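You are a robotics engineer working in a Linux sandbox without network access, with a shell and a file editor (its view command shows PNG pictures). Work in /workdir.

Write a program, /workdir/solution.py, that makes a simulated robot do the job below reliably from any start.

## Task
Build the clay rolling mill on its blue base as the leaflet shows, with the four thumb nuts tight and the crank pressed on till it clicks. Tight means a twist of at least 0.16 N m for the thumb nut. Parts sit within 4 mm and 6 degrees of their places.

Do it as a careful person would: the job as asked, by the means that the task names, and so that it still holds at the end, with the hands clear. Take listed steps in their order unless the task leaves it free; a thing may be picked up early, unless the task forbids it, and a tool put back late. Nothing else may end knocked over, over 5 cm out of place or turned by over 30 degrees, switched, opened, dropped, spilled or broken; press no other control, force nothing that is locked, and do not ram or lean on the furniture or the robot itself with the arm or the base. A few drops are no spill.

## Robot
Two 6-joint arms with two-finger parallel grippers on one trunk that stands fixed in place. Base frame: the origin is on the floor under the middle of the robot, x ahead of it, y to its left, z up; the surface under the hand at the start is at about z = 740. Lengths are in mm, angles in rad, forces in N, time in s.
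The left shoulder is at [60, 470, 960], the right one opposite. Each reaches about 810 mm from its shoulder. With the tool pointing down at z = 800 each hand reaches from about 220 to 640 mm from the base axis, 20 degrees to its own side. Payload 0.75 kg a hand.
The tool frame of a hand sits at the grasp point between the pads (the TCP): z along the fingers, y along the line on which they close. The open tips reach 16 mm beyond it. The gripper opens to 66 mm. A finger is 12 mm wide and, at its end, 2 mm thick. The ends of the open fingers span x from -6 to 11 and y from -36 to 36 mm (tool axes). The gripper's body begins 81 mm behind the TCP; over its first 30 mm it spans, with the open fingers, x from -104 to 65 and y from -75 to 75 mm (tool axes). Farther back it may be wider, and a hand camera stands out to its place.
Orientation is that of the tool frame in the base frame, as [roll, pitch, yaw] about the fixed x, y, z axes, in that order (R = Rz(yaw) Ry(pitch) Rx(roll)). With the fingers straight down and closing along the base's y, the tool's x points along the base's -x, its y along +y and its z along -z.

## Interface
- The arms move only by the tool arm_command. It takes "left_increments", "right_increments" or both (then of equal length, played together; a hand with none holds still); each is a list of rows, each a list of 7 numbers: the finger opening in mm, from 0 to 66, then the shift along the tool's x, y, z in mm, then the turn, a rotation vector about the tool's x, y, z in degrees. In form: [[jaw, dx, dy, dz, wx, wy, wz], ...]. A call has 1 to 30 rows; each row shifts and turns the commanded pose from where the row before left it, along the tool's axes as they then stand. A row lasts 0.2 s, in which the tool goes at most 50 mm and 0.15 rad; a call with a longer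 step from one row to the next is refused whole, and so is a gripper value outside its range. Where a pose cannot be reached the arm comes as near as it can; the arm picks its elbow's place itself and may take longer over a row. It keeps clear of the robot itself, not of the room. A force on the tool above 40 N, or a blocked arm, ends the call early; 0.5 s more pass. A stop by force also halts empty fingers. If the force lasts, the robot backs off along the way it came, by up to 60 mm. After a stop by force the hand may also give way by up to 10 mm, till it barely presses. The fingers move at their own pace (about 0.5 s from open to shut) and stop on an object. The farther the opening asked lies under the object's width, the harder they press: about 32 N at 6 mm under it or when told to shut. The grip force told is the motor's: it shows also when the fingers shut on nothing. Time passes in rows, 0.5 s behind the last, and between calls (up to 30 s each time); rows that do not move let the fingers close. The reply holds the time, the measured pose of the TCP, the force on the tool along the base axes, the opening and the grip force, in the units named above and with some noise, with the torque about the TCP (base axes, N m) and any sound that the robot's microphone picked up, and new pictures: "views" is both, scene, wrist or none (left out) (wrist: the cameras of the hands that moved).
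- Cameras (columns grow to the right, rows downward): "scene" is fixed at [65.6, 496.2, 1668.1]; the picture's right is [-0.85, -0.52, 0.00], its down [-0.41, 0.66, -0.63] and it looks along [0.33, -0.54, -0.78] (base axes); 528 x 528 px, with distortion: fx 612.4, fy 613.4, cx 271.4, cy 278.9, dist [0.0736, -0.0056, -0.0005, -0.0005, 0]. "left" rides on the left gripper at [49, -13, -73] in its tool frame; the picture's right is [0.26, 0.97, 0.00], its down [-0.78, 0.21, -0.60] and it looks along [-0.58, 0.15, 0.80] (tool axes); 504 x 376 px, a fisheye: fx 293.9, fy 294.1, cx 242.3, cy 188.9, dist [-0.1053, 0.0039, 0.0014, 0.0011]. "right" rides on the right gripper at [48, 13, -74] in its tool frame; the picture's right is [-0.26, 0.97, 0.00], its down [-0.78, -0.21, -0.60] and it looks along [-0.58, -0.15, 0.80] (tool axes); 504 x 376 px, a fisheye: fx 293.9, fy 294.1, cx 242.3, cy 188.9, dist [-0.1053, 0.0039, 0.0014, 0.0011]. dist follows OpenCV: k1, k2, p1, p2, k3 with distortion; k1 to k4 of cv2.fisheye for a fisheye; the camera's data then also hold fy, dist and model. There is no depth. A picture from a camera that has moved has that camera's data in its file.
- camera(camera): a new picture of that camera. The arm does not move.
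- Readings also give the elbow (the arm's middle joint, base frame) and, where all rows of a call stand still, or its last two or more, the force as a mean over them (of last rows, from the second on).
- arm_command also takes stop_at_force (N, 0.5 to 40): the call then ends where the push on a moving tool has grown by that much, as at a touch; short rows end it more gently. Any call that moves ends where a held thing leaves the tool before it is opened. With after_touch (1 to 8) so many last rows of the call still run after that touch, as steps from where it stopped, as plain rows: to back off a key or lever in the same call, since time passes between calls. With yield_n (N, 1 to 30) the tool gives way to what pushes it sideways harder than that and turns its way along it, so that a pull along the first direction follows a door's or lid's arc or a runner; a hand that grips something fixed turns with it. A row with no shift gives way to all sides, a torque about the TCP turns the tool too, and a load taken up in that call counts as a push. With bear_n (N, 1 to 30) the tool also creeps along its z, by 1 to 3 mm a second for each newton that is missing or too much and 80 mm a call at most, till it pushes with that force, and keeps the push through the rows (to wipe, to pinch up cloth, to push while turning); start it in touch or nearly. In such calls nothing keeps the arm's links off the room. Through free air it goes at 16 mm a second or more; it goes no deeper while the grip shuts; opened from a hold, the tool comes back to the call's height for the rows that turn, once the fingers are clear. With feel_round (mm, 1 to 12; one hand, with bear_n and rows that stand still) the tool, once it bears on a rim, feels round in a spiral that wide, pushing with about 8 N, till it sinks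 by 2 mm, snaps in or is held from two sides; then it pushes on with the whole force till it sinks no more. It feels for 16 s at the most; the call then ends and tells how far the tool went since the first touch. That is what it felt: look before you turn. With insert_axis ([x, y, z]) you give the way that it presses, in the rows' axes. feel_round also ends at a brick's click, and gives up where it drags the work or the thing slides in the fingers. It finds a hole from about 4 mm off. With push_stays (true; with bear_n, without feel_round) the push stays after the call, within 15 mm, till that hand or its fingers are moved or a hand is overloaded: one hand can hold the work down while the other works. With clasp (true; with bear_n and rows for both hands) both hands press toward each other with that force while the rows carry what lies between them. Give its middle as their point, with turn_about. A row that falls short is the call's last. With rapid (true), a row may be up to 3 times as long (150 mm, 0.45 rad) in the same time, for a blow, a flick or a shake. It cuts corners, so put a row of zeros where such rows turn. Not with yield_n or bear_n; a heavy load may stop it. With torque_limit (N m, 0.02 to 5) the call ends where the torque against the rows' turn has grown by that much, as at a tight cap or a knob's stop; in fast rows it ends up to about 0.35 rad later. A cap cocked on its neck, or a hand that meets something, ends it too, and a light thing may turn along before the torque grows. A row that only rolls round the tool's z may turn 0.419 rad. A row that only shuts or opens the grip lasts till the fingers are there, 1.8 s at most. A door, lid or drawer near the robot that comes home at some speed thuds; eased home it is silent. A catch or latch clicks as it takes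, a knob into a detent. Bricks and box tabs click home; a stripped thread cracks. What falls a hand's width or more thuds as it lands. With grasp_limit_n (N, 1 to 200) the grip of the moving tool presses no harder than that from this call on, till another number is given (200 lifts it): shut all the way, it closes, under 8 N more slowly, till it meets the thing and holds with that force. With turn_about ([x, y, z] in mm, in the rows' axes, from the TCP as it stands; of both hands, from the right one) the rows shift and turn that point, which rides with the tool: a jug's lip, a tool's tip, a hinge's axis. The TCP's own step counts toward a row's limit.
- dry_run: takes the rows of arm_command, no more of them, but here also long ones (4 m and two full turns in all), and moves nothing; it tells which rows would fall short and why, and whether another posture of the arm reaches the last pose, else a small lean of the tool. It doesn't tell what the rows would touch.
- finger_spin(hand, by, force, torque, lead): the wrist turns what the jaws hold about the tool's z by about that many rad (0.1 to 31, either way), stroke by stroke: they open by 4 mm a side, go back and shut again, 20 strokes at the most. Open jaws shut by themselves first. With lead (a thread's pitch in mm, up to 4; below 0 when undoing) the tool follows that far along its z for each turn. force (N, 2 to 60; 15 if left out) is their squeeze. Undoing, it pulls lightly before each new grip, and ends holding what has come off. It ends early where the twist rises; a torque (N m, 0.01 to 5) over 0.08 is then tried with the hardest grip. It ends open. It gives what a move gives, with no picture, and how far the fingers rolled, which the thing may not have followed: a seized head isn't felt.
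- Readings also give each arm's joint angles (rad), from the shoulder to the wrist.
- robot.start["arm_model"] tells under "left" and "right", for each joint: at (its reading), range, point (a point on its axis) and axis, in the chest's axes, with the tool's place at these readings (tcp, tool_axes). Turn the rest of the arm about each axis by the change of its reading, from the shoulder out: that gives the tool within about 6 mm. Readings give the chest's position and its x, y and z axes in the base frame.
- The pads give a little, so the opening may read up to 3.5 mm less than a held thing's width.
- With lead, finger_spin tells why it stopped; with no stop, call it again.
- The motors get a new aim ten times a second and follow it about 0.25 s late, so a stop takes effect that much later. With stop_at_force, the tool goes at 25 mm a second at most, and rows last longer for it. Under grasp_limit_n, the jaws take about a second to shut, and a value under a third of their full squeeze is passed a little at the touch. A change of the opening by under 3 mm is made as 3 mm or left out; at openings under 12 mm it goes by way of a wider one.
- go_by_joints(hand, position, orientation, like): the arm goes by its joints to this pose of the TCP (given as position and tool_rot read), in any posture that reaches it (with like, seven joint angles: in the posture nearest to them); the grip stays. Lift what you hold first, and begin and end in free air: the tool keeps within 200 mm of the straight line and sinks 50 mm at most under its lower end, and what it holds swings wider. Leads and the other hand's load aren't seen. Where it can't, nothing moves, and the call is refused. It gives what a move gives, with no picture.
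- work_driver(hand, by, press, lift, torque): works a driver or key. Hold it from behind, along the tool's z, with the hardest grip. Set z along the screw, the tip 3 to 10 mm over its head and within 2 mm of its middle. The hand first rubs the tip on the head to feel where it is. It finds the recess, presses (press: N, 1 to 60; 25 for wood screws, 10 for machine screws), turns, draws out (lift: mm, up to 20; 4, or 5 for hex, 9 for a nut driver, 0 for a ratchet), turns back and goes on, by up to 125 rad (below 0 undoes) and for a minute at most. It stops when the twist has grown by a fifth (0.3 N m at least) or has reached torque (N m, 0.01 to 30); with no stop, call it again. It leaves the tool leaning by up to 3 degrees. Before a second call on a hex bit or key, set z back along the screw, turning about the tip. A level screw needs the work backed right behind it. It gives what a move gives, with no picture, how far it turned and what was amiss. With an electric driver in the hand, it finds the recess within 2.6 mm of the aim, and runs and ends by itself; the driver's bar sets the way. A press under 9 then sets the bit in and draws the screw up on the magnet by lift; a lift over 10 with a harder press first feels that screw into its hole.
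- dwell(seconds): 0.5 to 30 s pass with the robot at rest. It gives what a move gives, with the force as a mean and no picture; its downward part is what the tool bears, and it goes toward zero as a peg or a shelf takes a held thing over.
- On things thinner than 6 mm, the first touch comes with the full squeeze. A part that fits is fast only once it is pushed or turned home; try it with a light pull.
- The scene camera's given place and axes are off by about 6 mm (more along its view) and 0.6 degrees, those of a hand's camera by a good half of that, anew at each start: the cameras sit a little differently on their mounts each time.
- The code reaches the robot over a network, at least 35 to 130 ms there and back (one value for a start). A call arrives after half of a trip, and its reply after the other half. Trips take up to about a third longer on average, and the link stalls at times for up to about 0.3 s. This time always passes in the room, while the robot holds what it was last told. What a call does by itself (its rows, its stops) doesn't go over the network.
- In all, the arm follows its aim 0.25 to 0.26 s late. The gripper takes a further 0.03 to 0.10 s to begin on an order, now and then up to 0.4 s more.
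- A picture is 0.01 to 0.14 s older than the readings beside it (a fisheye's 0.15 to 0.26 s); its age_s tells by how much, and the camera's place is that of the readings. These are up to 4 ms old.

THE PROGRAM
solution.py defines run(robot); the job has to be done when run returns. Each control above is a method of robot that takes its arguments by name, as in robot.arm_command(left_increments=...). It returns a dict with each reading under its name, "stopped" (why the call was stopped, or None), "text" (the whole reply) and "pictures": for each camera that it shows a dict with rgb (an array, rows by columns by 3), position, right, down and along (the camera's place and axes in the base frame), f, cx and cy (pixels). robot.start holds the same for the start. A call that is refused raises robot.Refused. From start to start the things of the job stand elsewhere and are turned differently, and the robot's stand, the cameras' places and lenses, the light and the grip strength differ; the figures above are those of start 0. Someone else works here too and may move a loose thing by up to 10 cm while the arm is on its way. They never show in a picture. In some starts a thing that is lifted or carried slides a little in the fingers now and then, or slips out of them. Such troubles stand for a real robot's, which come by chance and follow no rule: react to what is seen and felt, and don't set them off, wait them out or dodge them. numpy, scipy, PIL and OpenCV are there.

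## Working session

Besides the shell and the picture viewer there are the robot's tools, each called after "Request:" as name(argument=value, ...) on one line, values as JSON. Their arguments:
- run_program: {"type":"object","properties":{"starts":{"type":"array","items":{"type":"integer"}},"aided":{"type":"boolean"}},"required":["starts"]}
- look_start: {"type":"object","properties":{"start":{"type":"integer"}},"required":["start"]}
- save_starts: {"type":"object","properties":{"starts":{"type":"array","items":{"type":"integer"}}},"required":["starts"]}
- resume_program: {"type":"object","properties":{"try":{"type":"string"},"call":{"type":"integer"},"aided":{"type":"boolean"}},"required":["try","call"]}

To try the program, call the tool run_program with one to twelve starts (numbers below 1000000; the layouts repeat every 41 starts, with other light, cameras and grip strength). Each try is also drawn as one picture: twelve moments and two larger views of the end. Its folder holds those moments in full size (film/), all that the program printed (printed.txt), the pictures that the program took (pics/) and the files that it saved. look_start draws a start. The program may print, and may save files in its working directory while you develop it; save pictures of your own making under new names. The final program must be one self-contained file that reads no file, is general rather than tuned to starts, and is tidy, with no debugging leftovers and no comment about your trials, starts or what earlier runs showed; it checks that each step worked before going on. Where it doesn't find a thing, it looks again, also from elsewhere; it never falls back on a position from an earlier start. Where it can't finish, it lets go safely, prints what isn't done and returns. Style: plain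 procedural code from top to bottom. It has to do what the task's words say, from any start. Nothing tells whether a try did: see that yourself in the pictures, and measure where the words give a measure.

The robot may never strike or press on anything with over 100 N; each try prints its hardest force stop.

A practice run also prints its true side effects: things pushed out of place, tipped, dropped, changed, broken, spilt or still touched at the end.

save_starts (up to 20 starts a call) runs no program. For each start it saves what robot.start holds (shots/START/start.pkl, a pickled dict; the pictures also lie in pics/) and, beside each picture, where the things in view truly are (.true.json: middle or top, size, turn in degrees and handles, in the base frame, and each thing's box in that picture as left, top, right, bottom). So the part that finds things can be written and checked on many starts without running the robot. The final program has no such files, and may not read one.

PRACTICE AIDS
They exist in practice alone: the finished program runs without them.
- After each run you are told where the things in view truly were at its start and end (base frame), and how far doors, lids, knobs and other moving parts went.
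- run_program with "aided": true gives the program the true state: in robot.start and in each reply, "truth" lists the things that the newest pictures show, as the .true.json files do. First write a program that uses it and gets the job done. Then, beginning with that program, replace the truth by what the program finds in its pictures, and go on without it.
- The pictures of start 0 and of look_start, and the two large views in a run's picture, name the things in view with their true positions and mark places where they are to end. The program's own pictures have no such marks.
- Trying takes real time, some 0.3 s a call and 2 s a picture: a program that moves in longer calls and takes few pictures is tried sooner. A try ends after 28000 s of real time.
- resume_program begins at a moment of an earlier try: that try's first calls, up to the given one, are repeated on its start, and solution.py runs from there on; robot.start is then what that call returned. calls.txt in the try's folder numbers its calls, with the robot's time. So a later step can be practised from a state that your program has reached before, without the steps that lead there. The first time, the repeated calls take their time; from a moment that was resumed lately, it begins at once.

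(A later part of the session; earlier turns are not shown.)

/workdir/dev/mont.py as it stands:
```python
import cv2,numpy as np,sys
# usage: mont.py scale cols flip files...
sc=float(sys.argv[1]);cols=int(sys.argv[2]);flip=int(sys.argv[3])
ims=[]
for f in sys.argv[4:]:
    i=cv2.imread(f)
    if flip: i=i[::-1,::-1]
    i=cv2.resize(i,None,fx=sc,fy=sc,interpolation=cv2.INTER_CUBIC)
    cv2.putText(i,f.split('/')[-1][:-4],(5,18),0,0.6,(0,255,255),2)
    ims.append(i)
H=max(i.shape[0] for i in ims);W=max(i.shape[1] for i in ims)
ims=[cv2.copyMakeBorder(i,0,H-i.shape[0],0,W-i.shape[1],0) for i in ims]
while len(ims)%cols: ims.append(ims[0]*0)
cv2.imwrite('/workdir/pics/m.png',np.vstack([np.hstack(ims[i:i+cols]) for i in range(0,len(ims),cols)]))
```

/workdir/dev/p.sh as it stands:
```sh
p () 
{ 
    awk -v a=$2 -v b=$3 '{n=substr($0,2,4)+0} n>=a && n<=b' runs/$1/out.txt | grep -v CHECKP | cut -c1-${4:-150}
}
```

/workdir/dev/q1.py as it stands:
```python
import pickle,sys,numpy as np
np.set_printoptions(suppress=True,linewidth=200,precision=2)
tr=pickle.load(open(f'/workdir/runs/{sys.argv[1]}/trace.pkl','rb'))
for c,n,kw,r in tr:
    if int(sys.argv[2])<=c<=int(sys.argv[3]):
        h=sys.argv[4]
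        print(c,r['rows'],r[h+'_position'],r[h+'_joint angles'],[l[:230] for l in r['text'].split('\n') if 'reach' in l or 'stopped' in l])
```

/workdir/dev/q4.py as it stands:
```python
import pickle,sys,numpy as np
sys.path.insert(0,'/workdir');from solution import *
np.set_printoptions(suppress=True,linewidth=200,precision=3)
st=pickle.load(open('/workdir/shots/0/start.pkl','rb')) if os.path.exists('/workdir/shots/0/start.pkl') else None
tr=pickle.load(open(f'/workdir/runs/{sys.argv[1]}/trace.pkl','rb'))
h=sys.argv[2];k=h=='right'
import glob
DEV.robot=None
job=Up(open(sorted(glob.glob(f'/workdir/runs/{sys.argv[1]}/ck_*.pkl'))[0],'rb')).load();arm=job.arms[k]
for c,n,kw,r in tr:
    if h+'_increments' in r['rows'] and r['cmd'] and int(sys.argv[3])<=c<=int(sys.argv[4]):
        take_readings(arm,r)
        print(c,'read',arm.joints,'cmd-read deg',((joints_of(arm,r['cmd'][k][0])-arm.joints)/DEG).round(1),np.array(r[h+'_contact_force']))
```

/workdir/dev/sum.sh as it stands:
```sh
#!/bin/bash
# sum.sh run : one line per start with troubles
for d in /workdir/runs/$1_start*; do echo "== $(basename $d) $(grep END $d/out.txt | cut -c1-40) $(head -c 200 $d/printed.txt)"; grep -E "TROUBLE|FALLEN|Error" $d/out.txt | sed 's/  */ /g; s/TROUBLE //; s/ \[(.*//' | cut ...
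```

Request:
run_program(starts=[15,18,23,24,25,32], aided=true)

```text
start 15: the program ran to its end; ended at 1391 s after 912 calls; force stops 0; side effects: none; picture: runs/043_start15/film.png
truly, at the start (base frame, mm): bearing block middle [506.0, 388.0, 755.0], turned -143.0 degrees; bearing block middle [376.0, -176.0, 755.0], turned -92.0 degrees; spacer block middle [440.0, 238.0, 758.0], turned 106.0 degrees; spacer block middle [426.0, -305.0, 758.0], turned -92.0 degrees; cap block middle [676.0, 123.0, 755.0], turned 4.0 degrees; cap block middle [369.0, -42.0, 755.0], turned 118.0 degrees; idle roller middle [540.0, 239.0, 762.0], turned -172.0 degrees; drive roller middle [610.0, 238.0, 762.0], turned -173.0 degrees; feed board middle [653.0, -210.0, 775.0], turned -107.0 degrees; feed board middle [616.0, -372.0, 775.0], turned 65.0 degrees; thumb nut middle [374.0, 28.0, 749.0], turned 82.0 degrees; thumb nut middle [533.0, -283.0, 749.0], turned 163.0 degrees; thumb nut middle [482.0, -132.0, 749.0], turned -52.0 degrees; thumb nut middle [450.0, -196.0, 749.0], turned 55.0 degrees; hand crank middle [435.0, -407.0, 751.0], turned -9.0 degrees; roller rest middle [574.0, 243.0, 746.0], turned -83.0 degrees
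truly, at the end (base frame, mm): bearing block middle [387.0, 47.0, 771.0], turned -90.0 degrees; bearing block middle [387.0, -85.0, 771.0], turned -90.0 degrees; spacer block middle [387.0, 47.0, 804.0], turned 90.0 degrees; spacer block middle [387.0, -85.0, 804.0], turned -90.0 degrees; cap block middle [386.0, 47.0, 838.0], turned 89.0 degrees; cap block middle [387.0, -84.0, 838.0], turned 90.0 degrees; idle roller middle [387.0, -18.0, 785.0], turned 0.0 degrees; drive roller middle [387.0, -27.0, 822.0], turned 0.0 degrees; feed board middle [432.0, -19.0, 782.0], turned -90.0 degrees; feed board middle [341.0, -19.0, 782.0], turned 90.0 degrees; thumb nut middle [360.0, 47.0, 862.0], turned 56.0 degrees; thumb nut middle [359.0, -85.0, 862.0], turned -176.0 degrees; thumb nut middle [414.0, 47.0, 862.0], turned -1.0 degrees; thumb nut middle [413.0, -85.0, 862.0], turned 60.0 degrees; hand crank middle [404.0, -127.0, 837.0], turned 0.0 degrees; square window wall middle [395.0, -602.0, 778.0], turned 0.0 degrees

start 18: the program ran to its end; ended at 1554 s after 1063 calls; force stops 0; side effects: none; picture: runs/043_start18/film.png
truly, at the start (base frame, mm): bearing block middle [327.0, 110.0, 755.0], turned 44.0 degrees; bearing block middle [352.0, -156.0, 755.0], turned -88.0 degrees; spacer block middle [362.0, 263.0, 758.0], turned -36.0 degrees; spacer block middle [393.0, -227.0, 758.0], turned -16.0 degrees; cap block middle [427.0, 409.0, 755.0], turned -111.0 degrees; cap block middle [589.0, -341.0, 755.0], turned -35.0 degrees; idle roller middle [514.0, 267.0, 762.0], turned -161.0 degrees; drive roller middle [584.0, 280.0, 762.0], turned -162.0 degrees; feed board middle [592.0, -126.0, 775.0], turned 28.0 degrees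; feed board middle [529.0, -229.0, 775.0], turned 2.0 degrees; thumb nut middle [468.0, -76.0, 749.0], turned -31.0 degrees; thumb nut middle [473.0, -136.0, 749.0], turned 134.0 degrees; thumb nut middle [299.0, -61.0, 749.0], turned -38.0 degrees; thumb nut middle [629.0, 29.0, 749.0], turned 80.0 degrees; hand crank middle [432.0, -323.0, 751.0], turned 21.0 degrees; rolling mill base middle [470.0, 50.0, 803.0], turned -90.0 degrees
truly, at the end (base frame, mm): bearing block middle [340.0, 96.0, 771.0], turned 90.0 degrees; bearing block middle [341.0, -37.0, 771.0], turned -90.0 degrees; spacer block middle [340.0, 96.0, 804.0], turned -90.0 degrees; spacer block middle [341.0, -37.0, 804.0], turned -90.0 degrees; cap block middle [340.0, 96.0, 838.0], turned -90.0 degrees; cap block middle [341.0, -37.0, 838.0], turned -90.0 degrees; idle roller middle [341.0, 29.0, 785.0], turned -180.0 degrees; drive roller middle [340.0, 21.0, 822.0], turned -180.0 degrees; feed board middle [384.0, 30.0, 782.0], turned 90.0 degrees; feed board middle [295.0, 30.0, 782.0], turned 90.0 degrees; thumb nut middle [367.0, -36.0, 862.0], turned -34.0 degrees; thumb nut middle [313.0, -36.0, 862.0], turned 142.0 degrees; thumb nut middle [367.0, 96.0, 862.0], turned -59.0 degrees; thumb nut middle [313.0, 96.0, 862.0], turned -7.0 degrees; hand crank middle [338.0, -78.0, 800.0], turned 180.0 degrees; square window wall middle [345.0, -552.0, 778.0], turned 0.0 degrees

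start 23: the program ran to its end; ended at 1571 s after 1053 calls; force stops 0; side effects: none; picture: runs/043_start23/film.png
truly, at the start (base frame, mm): bearing block middle [359.0, 241.0, 755.0], turned -12.0 degrees; bearing block middle [370.0, -384.0, 755.0], turned 104.0 degrees; spacer block middle [285.0, 148.0, 758.0], turned 171.0 degrees; spacer block middle [320.0, -128.0, 758.0], turned 11.0 degrees; cap block middle [400.0, 364.0, 755.0], turned 98.0 degrees; cap block middle [370.0, -239.0, 755.0], turned 56.0 degrees; idle roller middle [524.0, 280.0, 762.0], turned 158.0 degrees; drive roller middle [585.0, 244.0, 762.0], turned 157.0 degrees; feed board middle [587.0, -119.0, 775.0], turned -107.0 degrees; feed board middle [503.0, -233.0, 775.0], turned 2.0 degrees; thumb nut middle [326.0, -12.0, 749.0], turned 128.0 degrees; thumb nut middle [308.0, 65.0, 749.0], turned 8.0 degrees; thumb nut middle [439.0, -102.0, 749.0], turned -126.0 degrees; thumb nut middle [469.0, -153.0, 749.0], turned 16.0 degrees; hand crank middle [326.0, -317.0, 751.0], turned 6.0 degrees; rolling mill base middle [470.0, 50.0, 803.0], turned -90.0 degrees
truly, at the end (base frame, mm): bearing block middle [340.0, 83.0, 771.0], turned 89.0 degrees; bearing block middle [339.0, -50.0, 771.0], turned 90.0 degrees; spacer block middle [340.0, 83.0, 804.0], turned -91.0 degrees; spacer block middle [339.0, -50.0, 804.0], turned 89.0 degrees; cap block middle [340.0, 83.0, 838.0], turned 90.0 degrees; cap block middle [339.0, -49.0, 838.0], turned 89.0 degrees; idle roller middle [340.0, 16.0, 785.0], turned 0.0 degrees; drive roller middle [339.0, 8.0, 822.0], turned 180.0 degrees; feed board middle [383.0, 16.0, 782.0], turned -90.0 degrees; feed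 board middle [294.0, 17.0, 782.0], turned 90.0 degrees; thumb nut middle [312.0, 83.0, 862.0], turned 149.0 degrees; thumb nut middle [366.0, 82.0, 862.0], turned 0.0 degrees; thumb nut middle [365.0, -50.0, 862.0], turned 63.0 degrees; thumb nut middle [311.0, -49.0, 862.0], turned 7.0 degrees; hand crank middle [334.0, -91.0, 800.0], turned 180.0 degrees; square window wall middle [345.0, -552.0, 778.0], turned 0.0 degrees

start 24: the program ran to its end; ended at 1669 s after 1073 calls; force stops 0; side effects: none; picture: runs/043_start24/film.png
truly, at the start (base frame, mm): bearing block middle [592.0, 426.0, 755.0], turned -8.0 degrees; bearing block middle [340.0, -19.0, 755.0], turned -122.0 degrees; spacer block middle [340.0, 402.0, 758.0], turned 166.0 degrees; spacer block middle [368.0, -303.0, 758.0], turned -48.0 degrees; cap block middle [479.0, 487.0, 755.0], turned -62.0 degrees; cap block middle [361.0, -74.0, 755.0], turned -91.0 degrees; idle roller middle [446.0, 363.0, 762.0], turned 177.0 degrees; drive roller middle [515.0, 349.0, 762.0], turned 176.0 degrees; feed board middle [495.0, -12.0, 775.0], turned 25.0 degrees; feed board middle [468.0, -141.0, 775.0], turned 6.0 degrees; thumb nut middle [301.0, 506.0, 749.0], turned -153.0 degrees; thumb nut middle [315.0, 300.0, 749.0], turned -142.0 degrees; thumb nut middle [607.0, 197.0, 749.0], turned 22.0 degrees; thumb nut middle [599.0, 61.0, 749.0], turned -104.0 degrees; hand crank middle [458.0, -267.0, 751.0], turned 0.0 degrees; roller rest middle [480.0, 361.0, 746.0], turned -93.0 degrees
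truly, at the end (base frame, mm): bearing block middle [338.0, 110.0, 771.0], turned -89.0 degrees; bearing block middle [341.0, -23.0, 771.0], turned 91.0 degrees; spacer block middle [338.0, 111.0, 804.0], turned 91.0 degrees; spacer block middle [341.0, -23.0, 804.0], turned -89.0 degrees; cap block middle [338.0, 111.0, 838.0], turned -89.0 degrees; cap block middle [341.0, -23.0, 838.0], turned 91.0 degrees; idle roller middle [340.0, 44.0, 785.0], turned -179.0 degrees; drive roller middle [339.0, 36.0, 822.0], turned -179.0 degrees; feed board middle [383.0, 44.0, 782.0], turned 91.0 degrees; feed board middle [294.0, 43.0, 782.0], turned 91.0 degrees; thumb nut middle [365.0, 110.0, 862.0], turned 169.0 degrees; thumb nut middle [311.0, 109.0, 862.0], turned 172.0 degrees; thumb nut middle [367.0, -22.0, 862.0], turned 3.0 degrees; thumb nut middle [313.0, -23.0, 862.0], turned 153.0 degrees; hand crank middle [337.0, -63.0, 800.0], turned -179.0 degrees; square window wall middle [345.0, -452.0, 778.0], turned 0.0 degrees

start 25: the program ran to its end; ended at 1485 s after 1004 calls; force stops 0; side effects: none; picture: runs/043_start25/film.png
truly, at the start (base frame, mm): bearing block middle [301.0, 153.0, 755.0], turned 165.0 degrees; bearing block middle [377.0, -160.0, 755.0], turned -60.0 degrees; spacer block middle [439.0, 387.0, 758.0], turned -60.0 degrees; spacer block middle [456.0, -201.0, 758.0], turned -4.0 degrees; cap block middle [305.0, 325.0, 755.0], turned -91.0 degrees; cap block middle [429.0, -71.0, 755.0], turned -82.0 degrees; idle roller middle [460.0, 254.0, 762.0], turned -171.0 degrees; drive roller middle [531.0, 255.0, 762.0], turned -172.0 degrees; feed board middle [555.0, -181.0, 775.0], turned -85.0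 degrees; feed board middle [529.0, -315.0, 775.0], turned -159.0 degrees; thumb nut middle [382.0, 319.0, 749.0], turned -148.0 degrees; thumb nut middle [291.0, 70.0, 749.0], turned -32.0 degrees; thumb nut middle [354.0, 61.0, 749.0], turned -151.0 degrees; thumb nut middle [557.0, -92.0, 749.0], turned 110.0 degrees; hand crank middle [389.0, -324.0, 751.0], turned -26.0 degrees; rolling mill base middle [470.0, 50.0, 803.0], turned -90.0 degrees
truly, at the end (base frame, mm): bearing block middle [338.0, 47.0, 771.0], turned -91.0 degrees; bearing block middle [336.0, -85.0, 771.0], turned -91.0 degrees; spacer block middle [338.0, 46.0, 804.0], turned -91.0 degrees; spacer block middle [337.0, -87.0, 804.0], turned -91.0 degrees; cap block middle [339.0, 47.0, 838.0], turned -91.0 degrees; cap block middle [337.0, -87.0, 838.0], turned 89.0 degrees; idle roller middle [337.0, -20.0, 785.0], turned -1.0 degrees; drive roller middle [337.0, -29.0, 822.0], turned 179.0 degrees; feed board middle [382.0, -21.0, 782.0], turned -91.0 degrees; feed board middle [292.0, -20.0, 782.0], turned -91.0 degrees; thumb nut middle [365.0, 46.0, 862.0], turned -150.0 degrees; thumb nut middle [311.0, 46.0, 862.0], turned -29.0 degrees; thumb nut middle [309.0, -86.0, 862.0], turned -127.0 degrees; thumb nut middle [363.0, -86.0, 862.0], turned 114.0 degrees; hand crank middle [331.0, -128.0, 801.0], turned 179.0 degrees; square window wall middle [345.0, -552.0, 778.0], turned 0.0 degrees

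start 32: the program ran to its end; ended at 724 s after 473 calls; force stops 4, the hardest at 40 N; side effects: sr mid0 is still touched; picture: runs/043_start32/film.png
truly, at the start (base frame, mm): bearing block middle [372.0, 311.0, 755.0], turned -65.0 degrees; bearing block middle [590.0, -173.0, 755.0], turned 154.0 degrees; spacer block middle [310.0, 80.0, 758.0], turned 83.0 degrees; spacer block middle [362.0, -296.0, 758.0], turned -103.0 degrees; cap block middle [351.0, 184.0, 755.0], turned -88.0 degrees; cap block middle [317.0, -182.0, 755.0], turned -98.0 degrees; idle roller middle [485.0, 153.0, 762.0], turned -180.0 degrees; drive roller middle [555.0, 142.0, 762.0], turned 179.0 degrees; feed board middle [521.0, -483.0, 775.0], turned 79.0 degrees; feed board middle [572.0, -271.0, 775.0], turned -178.0 degrees; thumb nut middle [489.0, -336.0, 749.0], turned 110.0 degrees; thumb nut middle [607.0, -64.0, 749.0], turned -70.0 degrees; thumb nut middle [424.0, 89.0, 749.0], turned 5.0 degrees; thumb nut middle [588.0, -375.0, 749.0], turned -54.0 degrees; hand crank middle [388.0, -492.0, 751.0], turned 17.0 degrees; rolling mill base middle [470.0, -100.0, 803.0], turned -90.0 degrees
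truly, at the end (base frame, mm): bearing block middle [361.0, 30.0, 771.0], turned -90.0 degrees; bearing block middle [360.0, -102.0, 771.0], turned 90.0 degrees; spacer block middle [359.0, 30.0, 851.0], turned 90.0 degrees; spacer block middle [362.0, -296.0, 758.0], turned -103.0 degrees; cap block middle [351.0, 184.0, 755.0], turned -88.0 degrees; cap block middle [317.0, -182.0, 755.0], turned -98.0 degrees; idle roller middle [361.0, -35.0, 785.0], turned 0.0 degrees; drive roller middle [555.0, 142.0, 762.0], turned 179.0 degrees; feed board middle [315.0, -36.0, 782.0], turned 90.0 degrees; feed board middle [405.0, -37.0, 782.0], turned -90.0 degrees; thumb nut middle [489.0, -336.0, 749.0], turned 110.0 degrees; thumb nut middle [366.0, 140.0, 749.0], turned -68.0 degrees; thumb nut middle [424.0, 89.0, 749.0], turned 5.0 degrees; thumb nut middle [588.0, -375.0, 749.0], turned -54.0 degrees; hand crank middle [388.0, -492.0, 751.0], turned 17.0 degrees; rolling mill base middle [360.0, -37.0, 803.0], turned -90.0 degrees
CRASH ^^^^
  File "solution.py", line 754, in sensitivity
    return A if item.carrier is None else A + adjoint(inverse(item.pose)) @ sensitivity(job, item.carrier)
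                                                                            ~~~~~~~~~~~^^^^^^^^^^^^^^^^^^^
  File "solution.py", line 753, in sensitivity
    A[:, slot(job, item)] = np.eye(6)
         ~~~~^^^^^^^^^^^
  File "solution.py", line 678, in slot
    first = 2 * ARM_STATE + 6 * [t is item for t in job.things].index(True)
                                ~~~~~~~~~~~~~~~~~~~~~~~~~~~~~~~~~~~~~^^^^^^
ValueError: True is not in list
```

```bash
cd /workdir; cp -r dev/src dev/src_043; dev/sum.sh 043 80 6 | cut -c1-500; . dev/p.sh; p 043_start32 425 473 170 | head -60 | sed 's/  */ /g'; tail -32 runs/043_start32/out.txt | grep "File\|Error" | cut -c1-80
```

```text
== 043_start15 [ 912] END clock 1391 real 918 
[ 240] the feed board is not where it was;[ 246] FALLEN feed board [ 630. -130. 775.] feed board#238@[ 630. -130. 740.]up[;
== 043_start18 [1063] END clock 1554 real 1010 
[ 71] the bearing block slipped out of the fingers;[ 79] FALLEN bearing block [308. 174. 755.] bearing block#132@[309. 174. 740.]up;[ 128] the bearing block is not where it was;[ 134] FALLEN bearing block [300. 200. 755.] bearing block#171@[278. 179. 740.]u;[ 486] the cap slipped out of the fingers;[ 494] FALLEN cap [ 571. -291. 755.] cap#207@[ 571. -291. 740.]up[ 0. -0. 1.]v3.;
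== 043_start23 [1053] END clock 1571 real 1169 
[ 505] the thumb nut slipped out of the fingers;[ 513] FALLEN thumb nut [330. 202. 749.] thumb nut#187@[329. 202. 740.]up[0. 0. ;[ 668] the thumb nut slipped out of the fingers;[ 676] FALLEN thumb nut [ 402. -114. 755.] thumb nut#212@[ 410. -119. 753.]up[-1;
== 043_start24 [1073] END clock 1669 real 1374 

== 043_start25 [1004] END clock 1485 real 972 
[ 843] the thumb nut slipped out of the fingers;[ 851] FALLEN thumb nut [ 385. -238. 749.] thumb nut#161@[ 385. -237. 740.]up[0.;
== 043_start32 [ 473] END clock 724 real 488 CRASH ^^^^
  File "solution.py", line 754, in sensitivity
    return A if item.carrier is None else A + adjoint(inverse(item.pose)) @ sensitivity(job, item.carrier)
                                   
[ 326] the feed board does not go in;[ 342] the feed board does not sit in its place;ValueError: True is not in list;
[ 429] settle [1.4 0.3 2.4] [ 0.7 0.5 -0. ] F [-1.7 -3.3 4.1]
[ 430] feed [311.6 -34.5 818.5] miss [ 1.8 -1. 0.3] [-0. -0.3 -0.3] F [1. 5.5 5. ]
[ 431] feed [306.6 -29.5 817. ] miss [-1.6 2.8 0.7] [0.4 0.2 0. ] F [ -8.1 -18.4 1.6]
[ 432] feed [310.3 -32.2 813.3] miss [-1. 1.1 0.6] [ 0.3 0. -0.1] F [-6. -9.9 5.7]
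[ 433] feed [315.3 -35.4 811.1] miss [ 0.5 -0.3 0.1] [ 0.1 -0. -0. ] F [ 3.9 9. 10.6]
[ 434] look r gap51.0 idl77:1.0/1.0/s1.9 fee116:1.0/1.0/s0.6 fee122:1.0/0.9/s1.6 bea105:1.0/1.0/s3.0 HELD [ 1. 0.1 63.1]
[ 434] lower_part right seat:feed board[-45. 0. 8.] 0
[ 435] grip r 58 gap 58.0 force 0.1
[ 438] look r gap58.0 bas103:0.5/0.9/s3.3 idl77:1.0/1.0/s3.8 fee116:0.9/1.0/s3.9 fee122:1.0/1.0/s1.4 bea105:1.0/1.0/s1.1
[ 438] SEATED feed board seen True [-0.9 0. -0.4 -0.1 0.3 -0.1]
[ 438] fill_seat seat:spacer[ 0. 66.2 46. ]
[ 438] take spacer#68@[500. 298. 740.] way(left c1.0 lean0 at[ 0. 0. 38.] jaw34)
[ 441] look l gap34.1 spa68:1.0/1.0/s2.7
[ 443] look l gap34.1 spa68:1.0/1.0/s2.2
[ 447] settle [-0.4 -0.2 -0.4] [ 0.3 -0.1 -0.4] F [-0.3 0.7 -7.1]
[ 454] settle [ 0. -0.9 -0. ] [0.1 0.1 0. ] F [ 1.4 -1.1 4.8]
[ 455] grip l 0 gap 19.4 force 32.9
[ 457] look l gap19.4 spa68:1.0/1.0/s1.0 HELD [-0.5 -0. 37.7]
[ 457] fit_part left seat:spacer[ 0. 66.2 46. ]
[ 459] look l gap19.4 idl77:0.9/1.0/s4.4 fee122:0.9/1.0/s1.7 spa68:1.0/1.0/s0.9 HELD [-0.4 -0.1 37.6]
[ 462] settle [-0.3 -0.9 0.1] [-0.2 0.4 0.1] F [ 17.6 -23.2 0.5]
[ 463] look l gap19.4 idl77:0.8/1.0/s3.1 fee116:0.9/1.0/s3.5 fee122:0.9/1.0/s0.8 spa68:1.0/1.0/s0.7 bea71:0.9/1.0/s2.3 HELD [-0.3 -0.2 37.5]
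[ 465] settle [ 0.1 0.1 -0.2] [-0.1 0.4 0.3] F [-6.4 8.8 1.1]
[ 466] feed [361.1 32. 889.9] miss [ 0.6 -0.3 0.5] [-0.1 0.2 0.2] F [ 2.9 -5.5 5.8]
[ 466] lower_part left seat:spacer[ 0. 66.2 46. ] 66.0
[ 467] feed [361. 33.1 859.9] miss [0.8 1. 0.8] [-0. 0.2 0.1] F [ 3.1 -5. 5.6]
[ 468] feed [361. 33.1 829.9] miss [0.7 1.3 0.3] [-0.1 0.1 0.2] F [ 2. -5.1 5.9]
[ 469] feed [361. 33.1 823.9] miss [ 0.4 1.1 -0.8] [-0. 0.1 0.2] F [ 3.7 -6.9 8. ]
[ 470] grip l 26 gap 26.4 force 0.1
[ 473] FORGET base#103@[361. -35. 741.]
[ 473] look l gap26.9 idl77:0.9/0.9/s1.9 fee116:0.7/1.0/s2.0 fee122:1.0/1.0/s2.5 bea71:1.0/0.9/s0.7 bea105:0.6/0.9/s0.9 spa148:1.0/1.0/s1.7
[ 473] Traceback (most recent call last):
[ 473] END clock 724 real 488
  File "solution.py", line 2271, in fit_part
  File "solution.py", line 2240, in check_seat
  File "solution.py", line 2231, in sits
  File "solution.py", line 2435, in refit
  File "solution.py", line 933, in refit
  File "solution.py", line 793, in fit
  File "solution.py", line 760, in expect
  File "solution.py", line 754, in sensitivity
  File "solution.py", line 753, in sensitivity
  File "solution.py", line 678, in slot
ValueError: True is not in list
```

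```bash
cd /workdir && python3 dev/q1.py 043_start32 466 473 left | cut -c1-150; python3 dev/q4.py 043_start32 left 466 473; ls runs/043_start32/film | tail -4; python3 dev/mont.py 0.7 2 0 runs/043_start32/v0463.jpg runs/043_start32/v0473.jpg;  . dev/p.sh; p 043_start32 286 345 140 | grep -v "settle" | head -50 | sed 's/  */ /g'
```

```text
466 {'left_increments': 9} [358.9, 32.4, 888.1] [0.953, 0.695, 0.0, 1.093, 0.052, 1.36, 0.937] []
467 {'left_increments': 6} [358.8, 32.3, 858.1] [0.953, 0.726, 0.0, 1.14, 0.054, 1.281, 0.939] []
468 {'left_increments': 6} [359.1, 32.1, 828.8] [0.953, 0.766, 0.0, 1.169, 0.054, 1.213, 0.937] []
469 {'left_increments': 1} [359.5, 32.3, 824.0] [0.951, 0.77, 0.0, 1.178, 0.056, 1.197, 0.935] []
470 {'left_increments': 1} [360.7, 33.7, 822.9] [0.949, 0.771, 0.0, 1.18, 0.054, 1.196, 0.937] []
471 {'left_increments': 5} [360.7, 35.9, 845.0] [0.946, 0.738, 0.0, 1.162, 0.054, 1.25, 0.935] []
472 {'left_increments': 4} [359.2, 35.7, 874.1] [0.948, 0.702, 0.0, 1.129, 0.056, 1.321, 0.935] []
473 {'left_increments': 1} [359.2, 35.9, 874.6] [0.948, 0.702, 0.0, 1.129, 0.056, 1.323, 0.935] []
466 read [-0.953  0.891  0.897 -0.052  1.358 -0.938] cmd-read deg [ 0.2  0.8  0.1 -0.3  0.8 -0.2] [ 2.9 -5.5  5.8]
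467 read [-0.953  0.922  0.943 -0.054  1.28  -0.94 ] cmd-read deg [ 0.2  0.6  0.4 -0.3  0.6 -0. ] [ 3.1 -5.   5.6]
468 read [-0.953  0.962  0.971 -0.054  1.214 -0.938] cmd-read deg [ 0.2  0.5  0.7 -0.3  0.4 -0.1] [ 2.  -5.1  5.9]
469 read [-0.952  0.968  0.977 -0.055  1.2   -0.937] cmd-read deg [ 0.2  0.6  0.7 -0.2  0.3 -0.2] [ 3.7 -6.9  8. ]
470 read [-0.949  0.968  0.982 -0.053  1.196 -0.939] cmd-read deg [ 0.   0.6  0.4 -0.3  0.6 -0.1] [ 2.1 -3.   4.8]
471 read [-0.946  0.935  0.965 -0.054  1.251 -0.936] cmd-read deg [-0.2 -2.  -0.6  0.   1.2 -0.3] [ -1.2  -1.4 -11.1]
472 read [-0.948  0.899  0.93  -0.055  1.323 -0.938] cmd-read deg [ 0.  -1.9 -0.7  0.   1.2 -0.1] [ -1.   -2.8 -11.2]
473 read [-0.948  0.898  0.93  -0.055  1.324 -0.938] cmd-read deg [ 0.  -1.8 -0.7  0.   1.2 -0.1] [  0.2  -2.2 -10.9]
08_390s.png
09_482s.png
10_599s.png
11_724s.png
[ 289] feed [401.2 -36.6 821.3] miss [3.3 2.5 0.5] [-1.5 1.4 -1.1] F [ -9.1 -11.3 3.2]
[ 290] feed [396.1 -31.6 819.8] miss [-1.5 5.4 0.1] [-1.3 1.8 -0.8] F [ -8.7 -14.1 1.4]
[ 293] feed [400. -34.3 816.1] miss [-0.4 0.1 -1.2] [-1.7 1.1 -0.1] F [ -9.5 -15.9 5.1]
[ 296] feed [405.1 -37.7 813.8] miss [ 0.2 -1.5 -2.9] [-2.1 0.7 -0.2] F [-12.3 -10.4 12.2]
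[ 297] look r gap51.0 bas103:0.9/0.9/s1.1 HELD UNSEEN [23.9 -0.9 61.6]
[ 297] refit feed board [ 0.1 10.6 1.7 12.3 -0.2 0.1] 0.79
[ 304] look r gap51.0 bas103:0.7/1.0/s2.0 idl77:0.9/1.0/s4.8 fee116:0.9/0.7/s2.2 bea71:0.9/1.0/s1.6 HELD [33.4 -0.5 55.4]
[ 315] !! arm_command stopped: stopped in row 1 (right hand): the force on the tool passed its limit at 40 N (the reading | stops so
[ 315] feed [401.2 -42.3 819.2] miss [ 0.9 0.7 -8.5] [-2.8 0.4 -1.2] F [1.4 0.5 2.6]
[ 318] feed [396.2 -47.3 817.7] miss [-4.1 0.1 -5.4] [-0. -0.9 0.8] F [ 5.8 -13.9 23.1]
[ 319] !! arm_command stopped: stopped in row 7 (right hand): the force on the tool passed its limit at 40 N (the reading | stops so
[ 321] feed [400. -44.6 814.2] miss [ 1.8 0.7 -6.6] [ 0.2 0.1 -1.1] F [-15.2 -17.4 17. ]
[ 324] feed [405. -41.3 812.2] miss [ 2.3 -6.3 -8.1] [-0.5 -0.4 0. ] F [-8.3 0.5 16.6]
[ 325] look r gap51.0 bas103:0.8/1.0/s0.8 fee116:1.0/0.8/s1.0 bea71:0.9/1.0/s1.4 HELD [33.6 -0.6 55.3]
[ 326] TROUBLE the feed board does not go in
[ 326] set_down right [ 575.1 -269.3 740.1]
[ 328] look r gap51.0 thu144:0.9/0.9/s1.1 fee116:1.0/0.7/s2.5 HELD [33.5 -0.4 55.3]
[ 332] feed [ 568.8 -269.6 804.4] miss [-1.4 0.6 -0.5] [0.3 0.6 0.1] F [2.5 1.4 7.7]
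[ 333] grip r 62 gap 62.0 force 0.1
[ 335] look r gap62.0 fee116:1.0/0.9/s0.7 thu144:1.0/0.9/s1.3
[ 335] fill_seat seat:feed board[45. 0. 8.]
[ 335] return_to_seat seat:feed board[45. 0. 8.]
[ 338] look r gap66.0 bas103:0.6/1.0/s1.3 idl77:1.0/0.9/s3.3 bea71:1.0/0.9/s1.6 bea105:1.0/1.0/s0.6
[ 340] look r gap66.0 bas103:0.9/0.9/s1.3
[ 342] look r gap66.0 bas103:0.8/1.0/s1.5
[ 342] TROUBLE the feed board does not sit in its place
[ 342] fill_seat seat:feed board[45. 0. 8.]
[ 342] take feed board#116@[ 577. -270. 740.] way(right c2.0 lean10 at[ 0. 0. 65.5] jaw66)
[ 344] look r gap66.0 fee116:1.0/0.8/s1.2 thu113:1.0/0.9/s1.2 thu119:1.0/0.9/s1.0
```

View /workdir/pics/m.png

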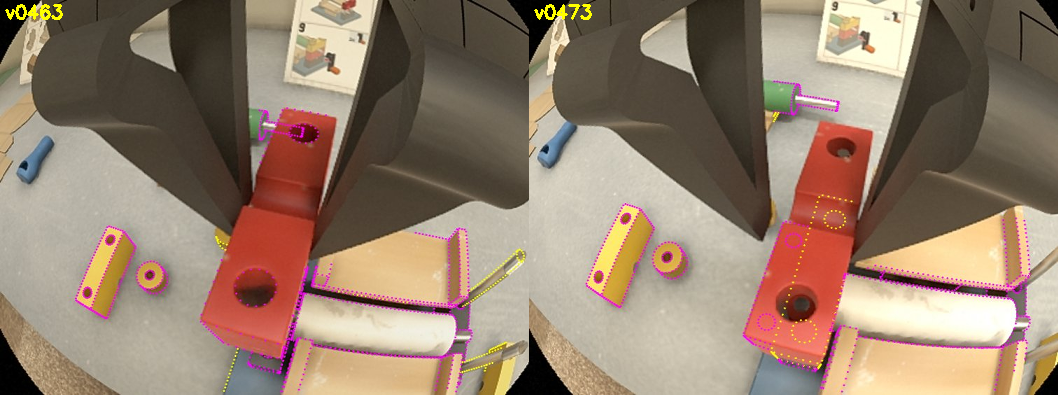

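```bash
cd /workdir && . dev/p.sh; p 043_start32 262 289 160 | sed 's/  */ /g'; python3 dev/q4.py 043_start32 right 276 298 | cut -c1-130;  python3 dev/mont.py 0.5 3 0 runs/043_start32/v028[0-9].jpg runs/043_start32/v0297.jpg runs/043_start32/v0304.jpg
```

```text
[ 264] settle [-1.3 -1.2 -1.8] [-1.6 2.1 -0.1] F [13.2 17. -3.7]
[ 265] feed [401.1 -33.2 822.4] miss [2.7 2.9 0.6] [-1.6 1.2 -0.5] F [-12.8 -15.2 2.6]
[ 266] feed [396.1 -28.2 820.9] miss [-1.3 6.9 0.8] [-1.6 1.8 -0. ] F [ -8. -13.3 -0.1]
[ 269] feed [400. -30.9 817.2] miss [-0.2 -0.4 -1.3] [-1.8 1.9 -0.1] F [-11.1 -17. 5.8]
[ 272] feed [405.2 -34.3 815.1] miss [ 1.1 -0.5 -3. ] [-2.1 1.4 -0.1] F [-12.6 -12.1 8.6]
[ 273] look r gap51.1 bas103:0.9/1.0/s1.0 HELD UNSEEN [13.3 -1.8 66. ]
[ 273] refit feed board [ 0.8 10.6 2. 12. -0.7 0.4] 0.99
[ 279] settle [-0.1 0.2 0.3] [-2. 0.9 0.1] F [-3.7 -5. 1.7]
[ 280] look r gap51.1 bas103:0.9/0.9/s2.0 fee116:0.9/1.0/s1.1 HELD [23.9 -0.9 61.6]
[ 288] settle [-0.1 0.1 0.6] [-1.1 0.5 0.1] F [14.8 14.1 -7.5]
[ 289] feed [401.2 -36.6 821.3] miss [3.3 2.5 0.5] [-1.5 1.4 -1.1] F [ -9.1 -11.3 3.2]
276 read [ 0.837  0.827  1.287  0.279  0.716 -0.934] cmd-read deg [ 0.4  2.8 -4.4 -2.4  4.3  3.9] [-13.7 -12.9   0.4]
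277 read [ 0.835  0.827  1.282  0.277  0.72  -0.929] cmd-read deg [ 0.4  2.8 -4.1 -2.3  4.   3.6] [-13.5 -14.    0.1]
278 read [ 0.835  0.827  1.286  0.278  0.713 -0.93 ] cmd-read deg [ 0.5  2.8 -4.  -2.3  4.4  3.7] [2.8 4.7 5. ]
279 read [ 0.834  0.827  1.287  0.28   0.717 -0.933] cmd-read deg [ 0.7  2.8 -3.9 -2.4  4.2  3.8] [-3.7 -5.   1.7]
280 read [ 0.835  0.827  1.287  0.277  0.718 -0.93 ] cmd-read deg [ 0.6  2.7 -4.  -2.3  4.1  3.7] [-6.  -6.   1.1]
281 read [ 0.834  0.828  1.287  0.278  0.718 -0.932] cmd-read deg [ 0.7  3.  -4.5 -2.3  4.1  3.7] [-12.4 -13.1   1.3]
282 read [ 0.834  0.835  1.286  0.278  0.717 -0.931] cmd-read deg [ 0.8  3.1 -4.6 -2.3  4.2  3.7] [-10.4 -11.3   2.4]
283 read [ 0.835  0.838  1.28   0.278  0.72  -0.931] cmd-read deg [ 0.8  2.9 -4.5 -2.3  4.   3.7] [-11.8 -13.8   2.5]
284 read [ 0.836  0.839  1.276  0.28   0.717 -0.931] cmd-read deg [ 0.8  2.9 -4.3 -2.4  4.2  3.7] [-12.7 -14.3   0.8]
285 read [ 0.836  0.839  1.277  0.281  0.716 -0.933] cmd-read deg [ 0.6  2.9 -3.8 -2.5  4.2  3.8] [-4.8 -5.   2.3]
286 read [ 0.835  0.841  1.275  0.28   0.719 -0.934] cmd-read deg [ 0.6  2.8 -3.5 -2.5  4.1  3.8] [-2.7 -2.3  3.5]
287 read [ 0.835  0.842  1.273  0.276  0.722 -0.933] cmd-read deg [ 0.6  0.4 -3.2 -2.2  3.9  3.8] [11.9 12.7 -5.5]
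288 read [ 0.835  0.838  1.278  0.279  0.721 -0.93 ] cmd-read deg [ 0.8  0.2 -3.4 -2.4  4.   3.8] [14.8 14.1 -7.5]
289 read [ 0.837  0.835  1.309  0.293  0.683 -0.967] cmd-read deg [ 0.9  3.1 -4.3 -2.8  4.6  4.4] [ -9.1 -11.3   3.2]
290 read [ 0.844  0.839  1.305  0.278  0.675 -0.949] cmd-read deg [ 1.4  3.1 -4.2 -2.3  4.6  4.3] [ -8.7 -14.1   1.4]
291 read [ 0.823  0.854  1.29   0.347  0.7   -1.005] cmd-read deg [ 1.   3.2 -4.  -2.4  4.3  4.5] [-10.4 -12.9   5. ]
292 read [ 0.825  0.858  1.283  0.345  0.701 -0.993] cmd-read deg [ 1.2  3.4 -4.1 -2.3  4.2  4.5] [ -9.8 -14.6   7.2]
293 read [ 0.826  0.863  1.274  0.345  0.707 -0.986] cmd-read deg [ 1.3  3.3 -3.8 -2.3  3.9  4.5] [ -9.5 -15.9   5.1]
294 read [ 0.799  0.872  1.264  0.428  0.736 -1.068] cmd-read deg [ 0.4  3.3 -3.9 -2.6  4.5  4. ] [-10.6  -8.6   5.4]
295 read [ 0.796  0.876  1.258  0.435  0.744 -1.068] cmd-read deg [ 0.4  3.5 -3.6 -3.   4.   4.7] [-10.5  -8.8   8.4]
296 read [ 0.792  0.884  1.246  0.44   0.757 -1.063] cmd-read deg [ 0.5  3.4 -2.9 -3.3  3.3  4.8] [-12.3 -10.4  12.2]
297 read [ 0.792  0.883  1.246  0.439  0.756 -1.06 ] cmd-read deg [ 0.4  3.4 -3.  -3.2  3.4  4.6] [-5.4 -3.2 12.9]
298 read [ 0.743  0.789  1.498  1.     0.552 -1.692] cmd-read deg [ 1.  -0.5 -2.4 -6.7  0.7  8.8] [12.1 12.2 -7.8]
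```

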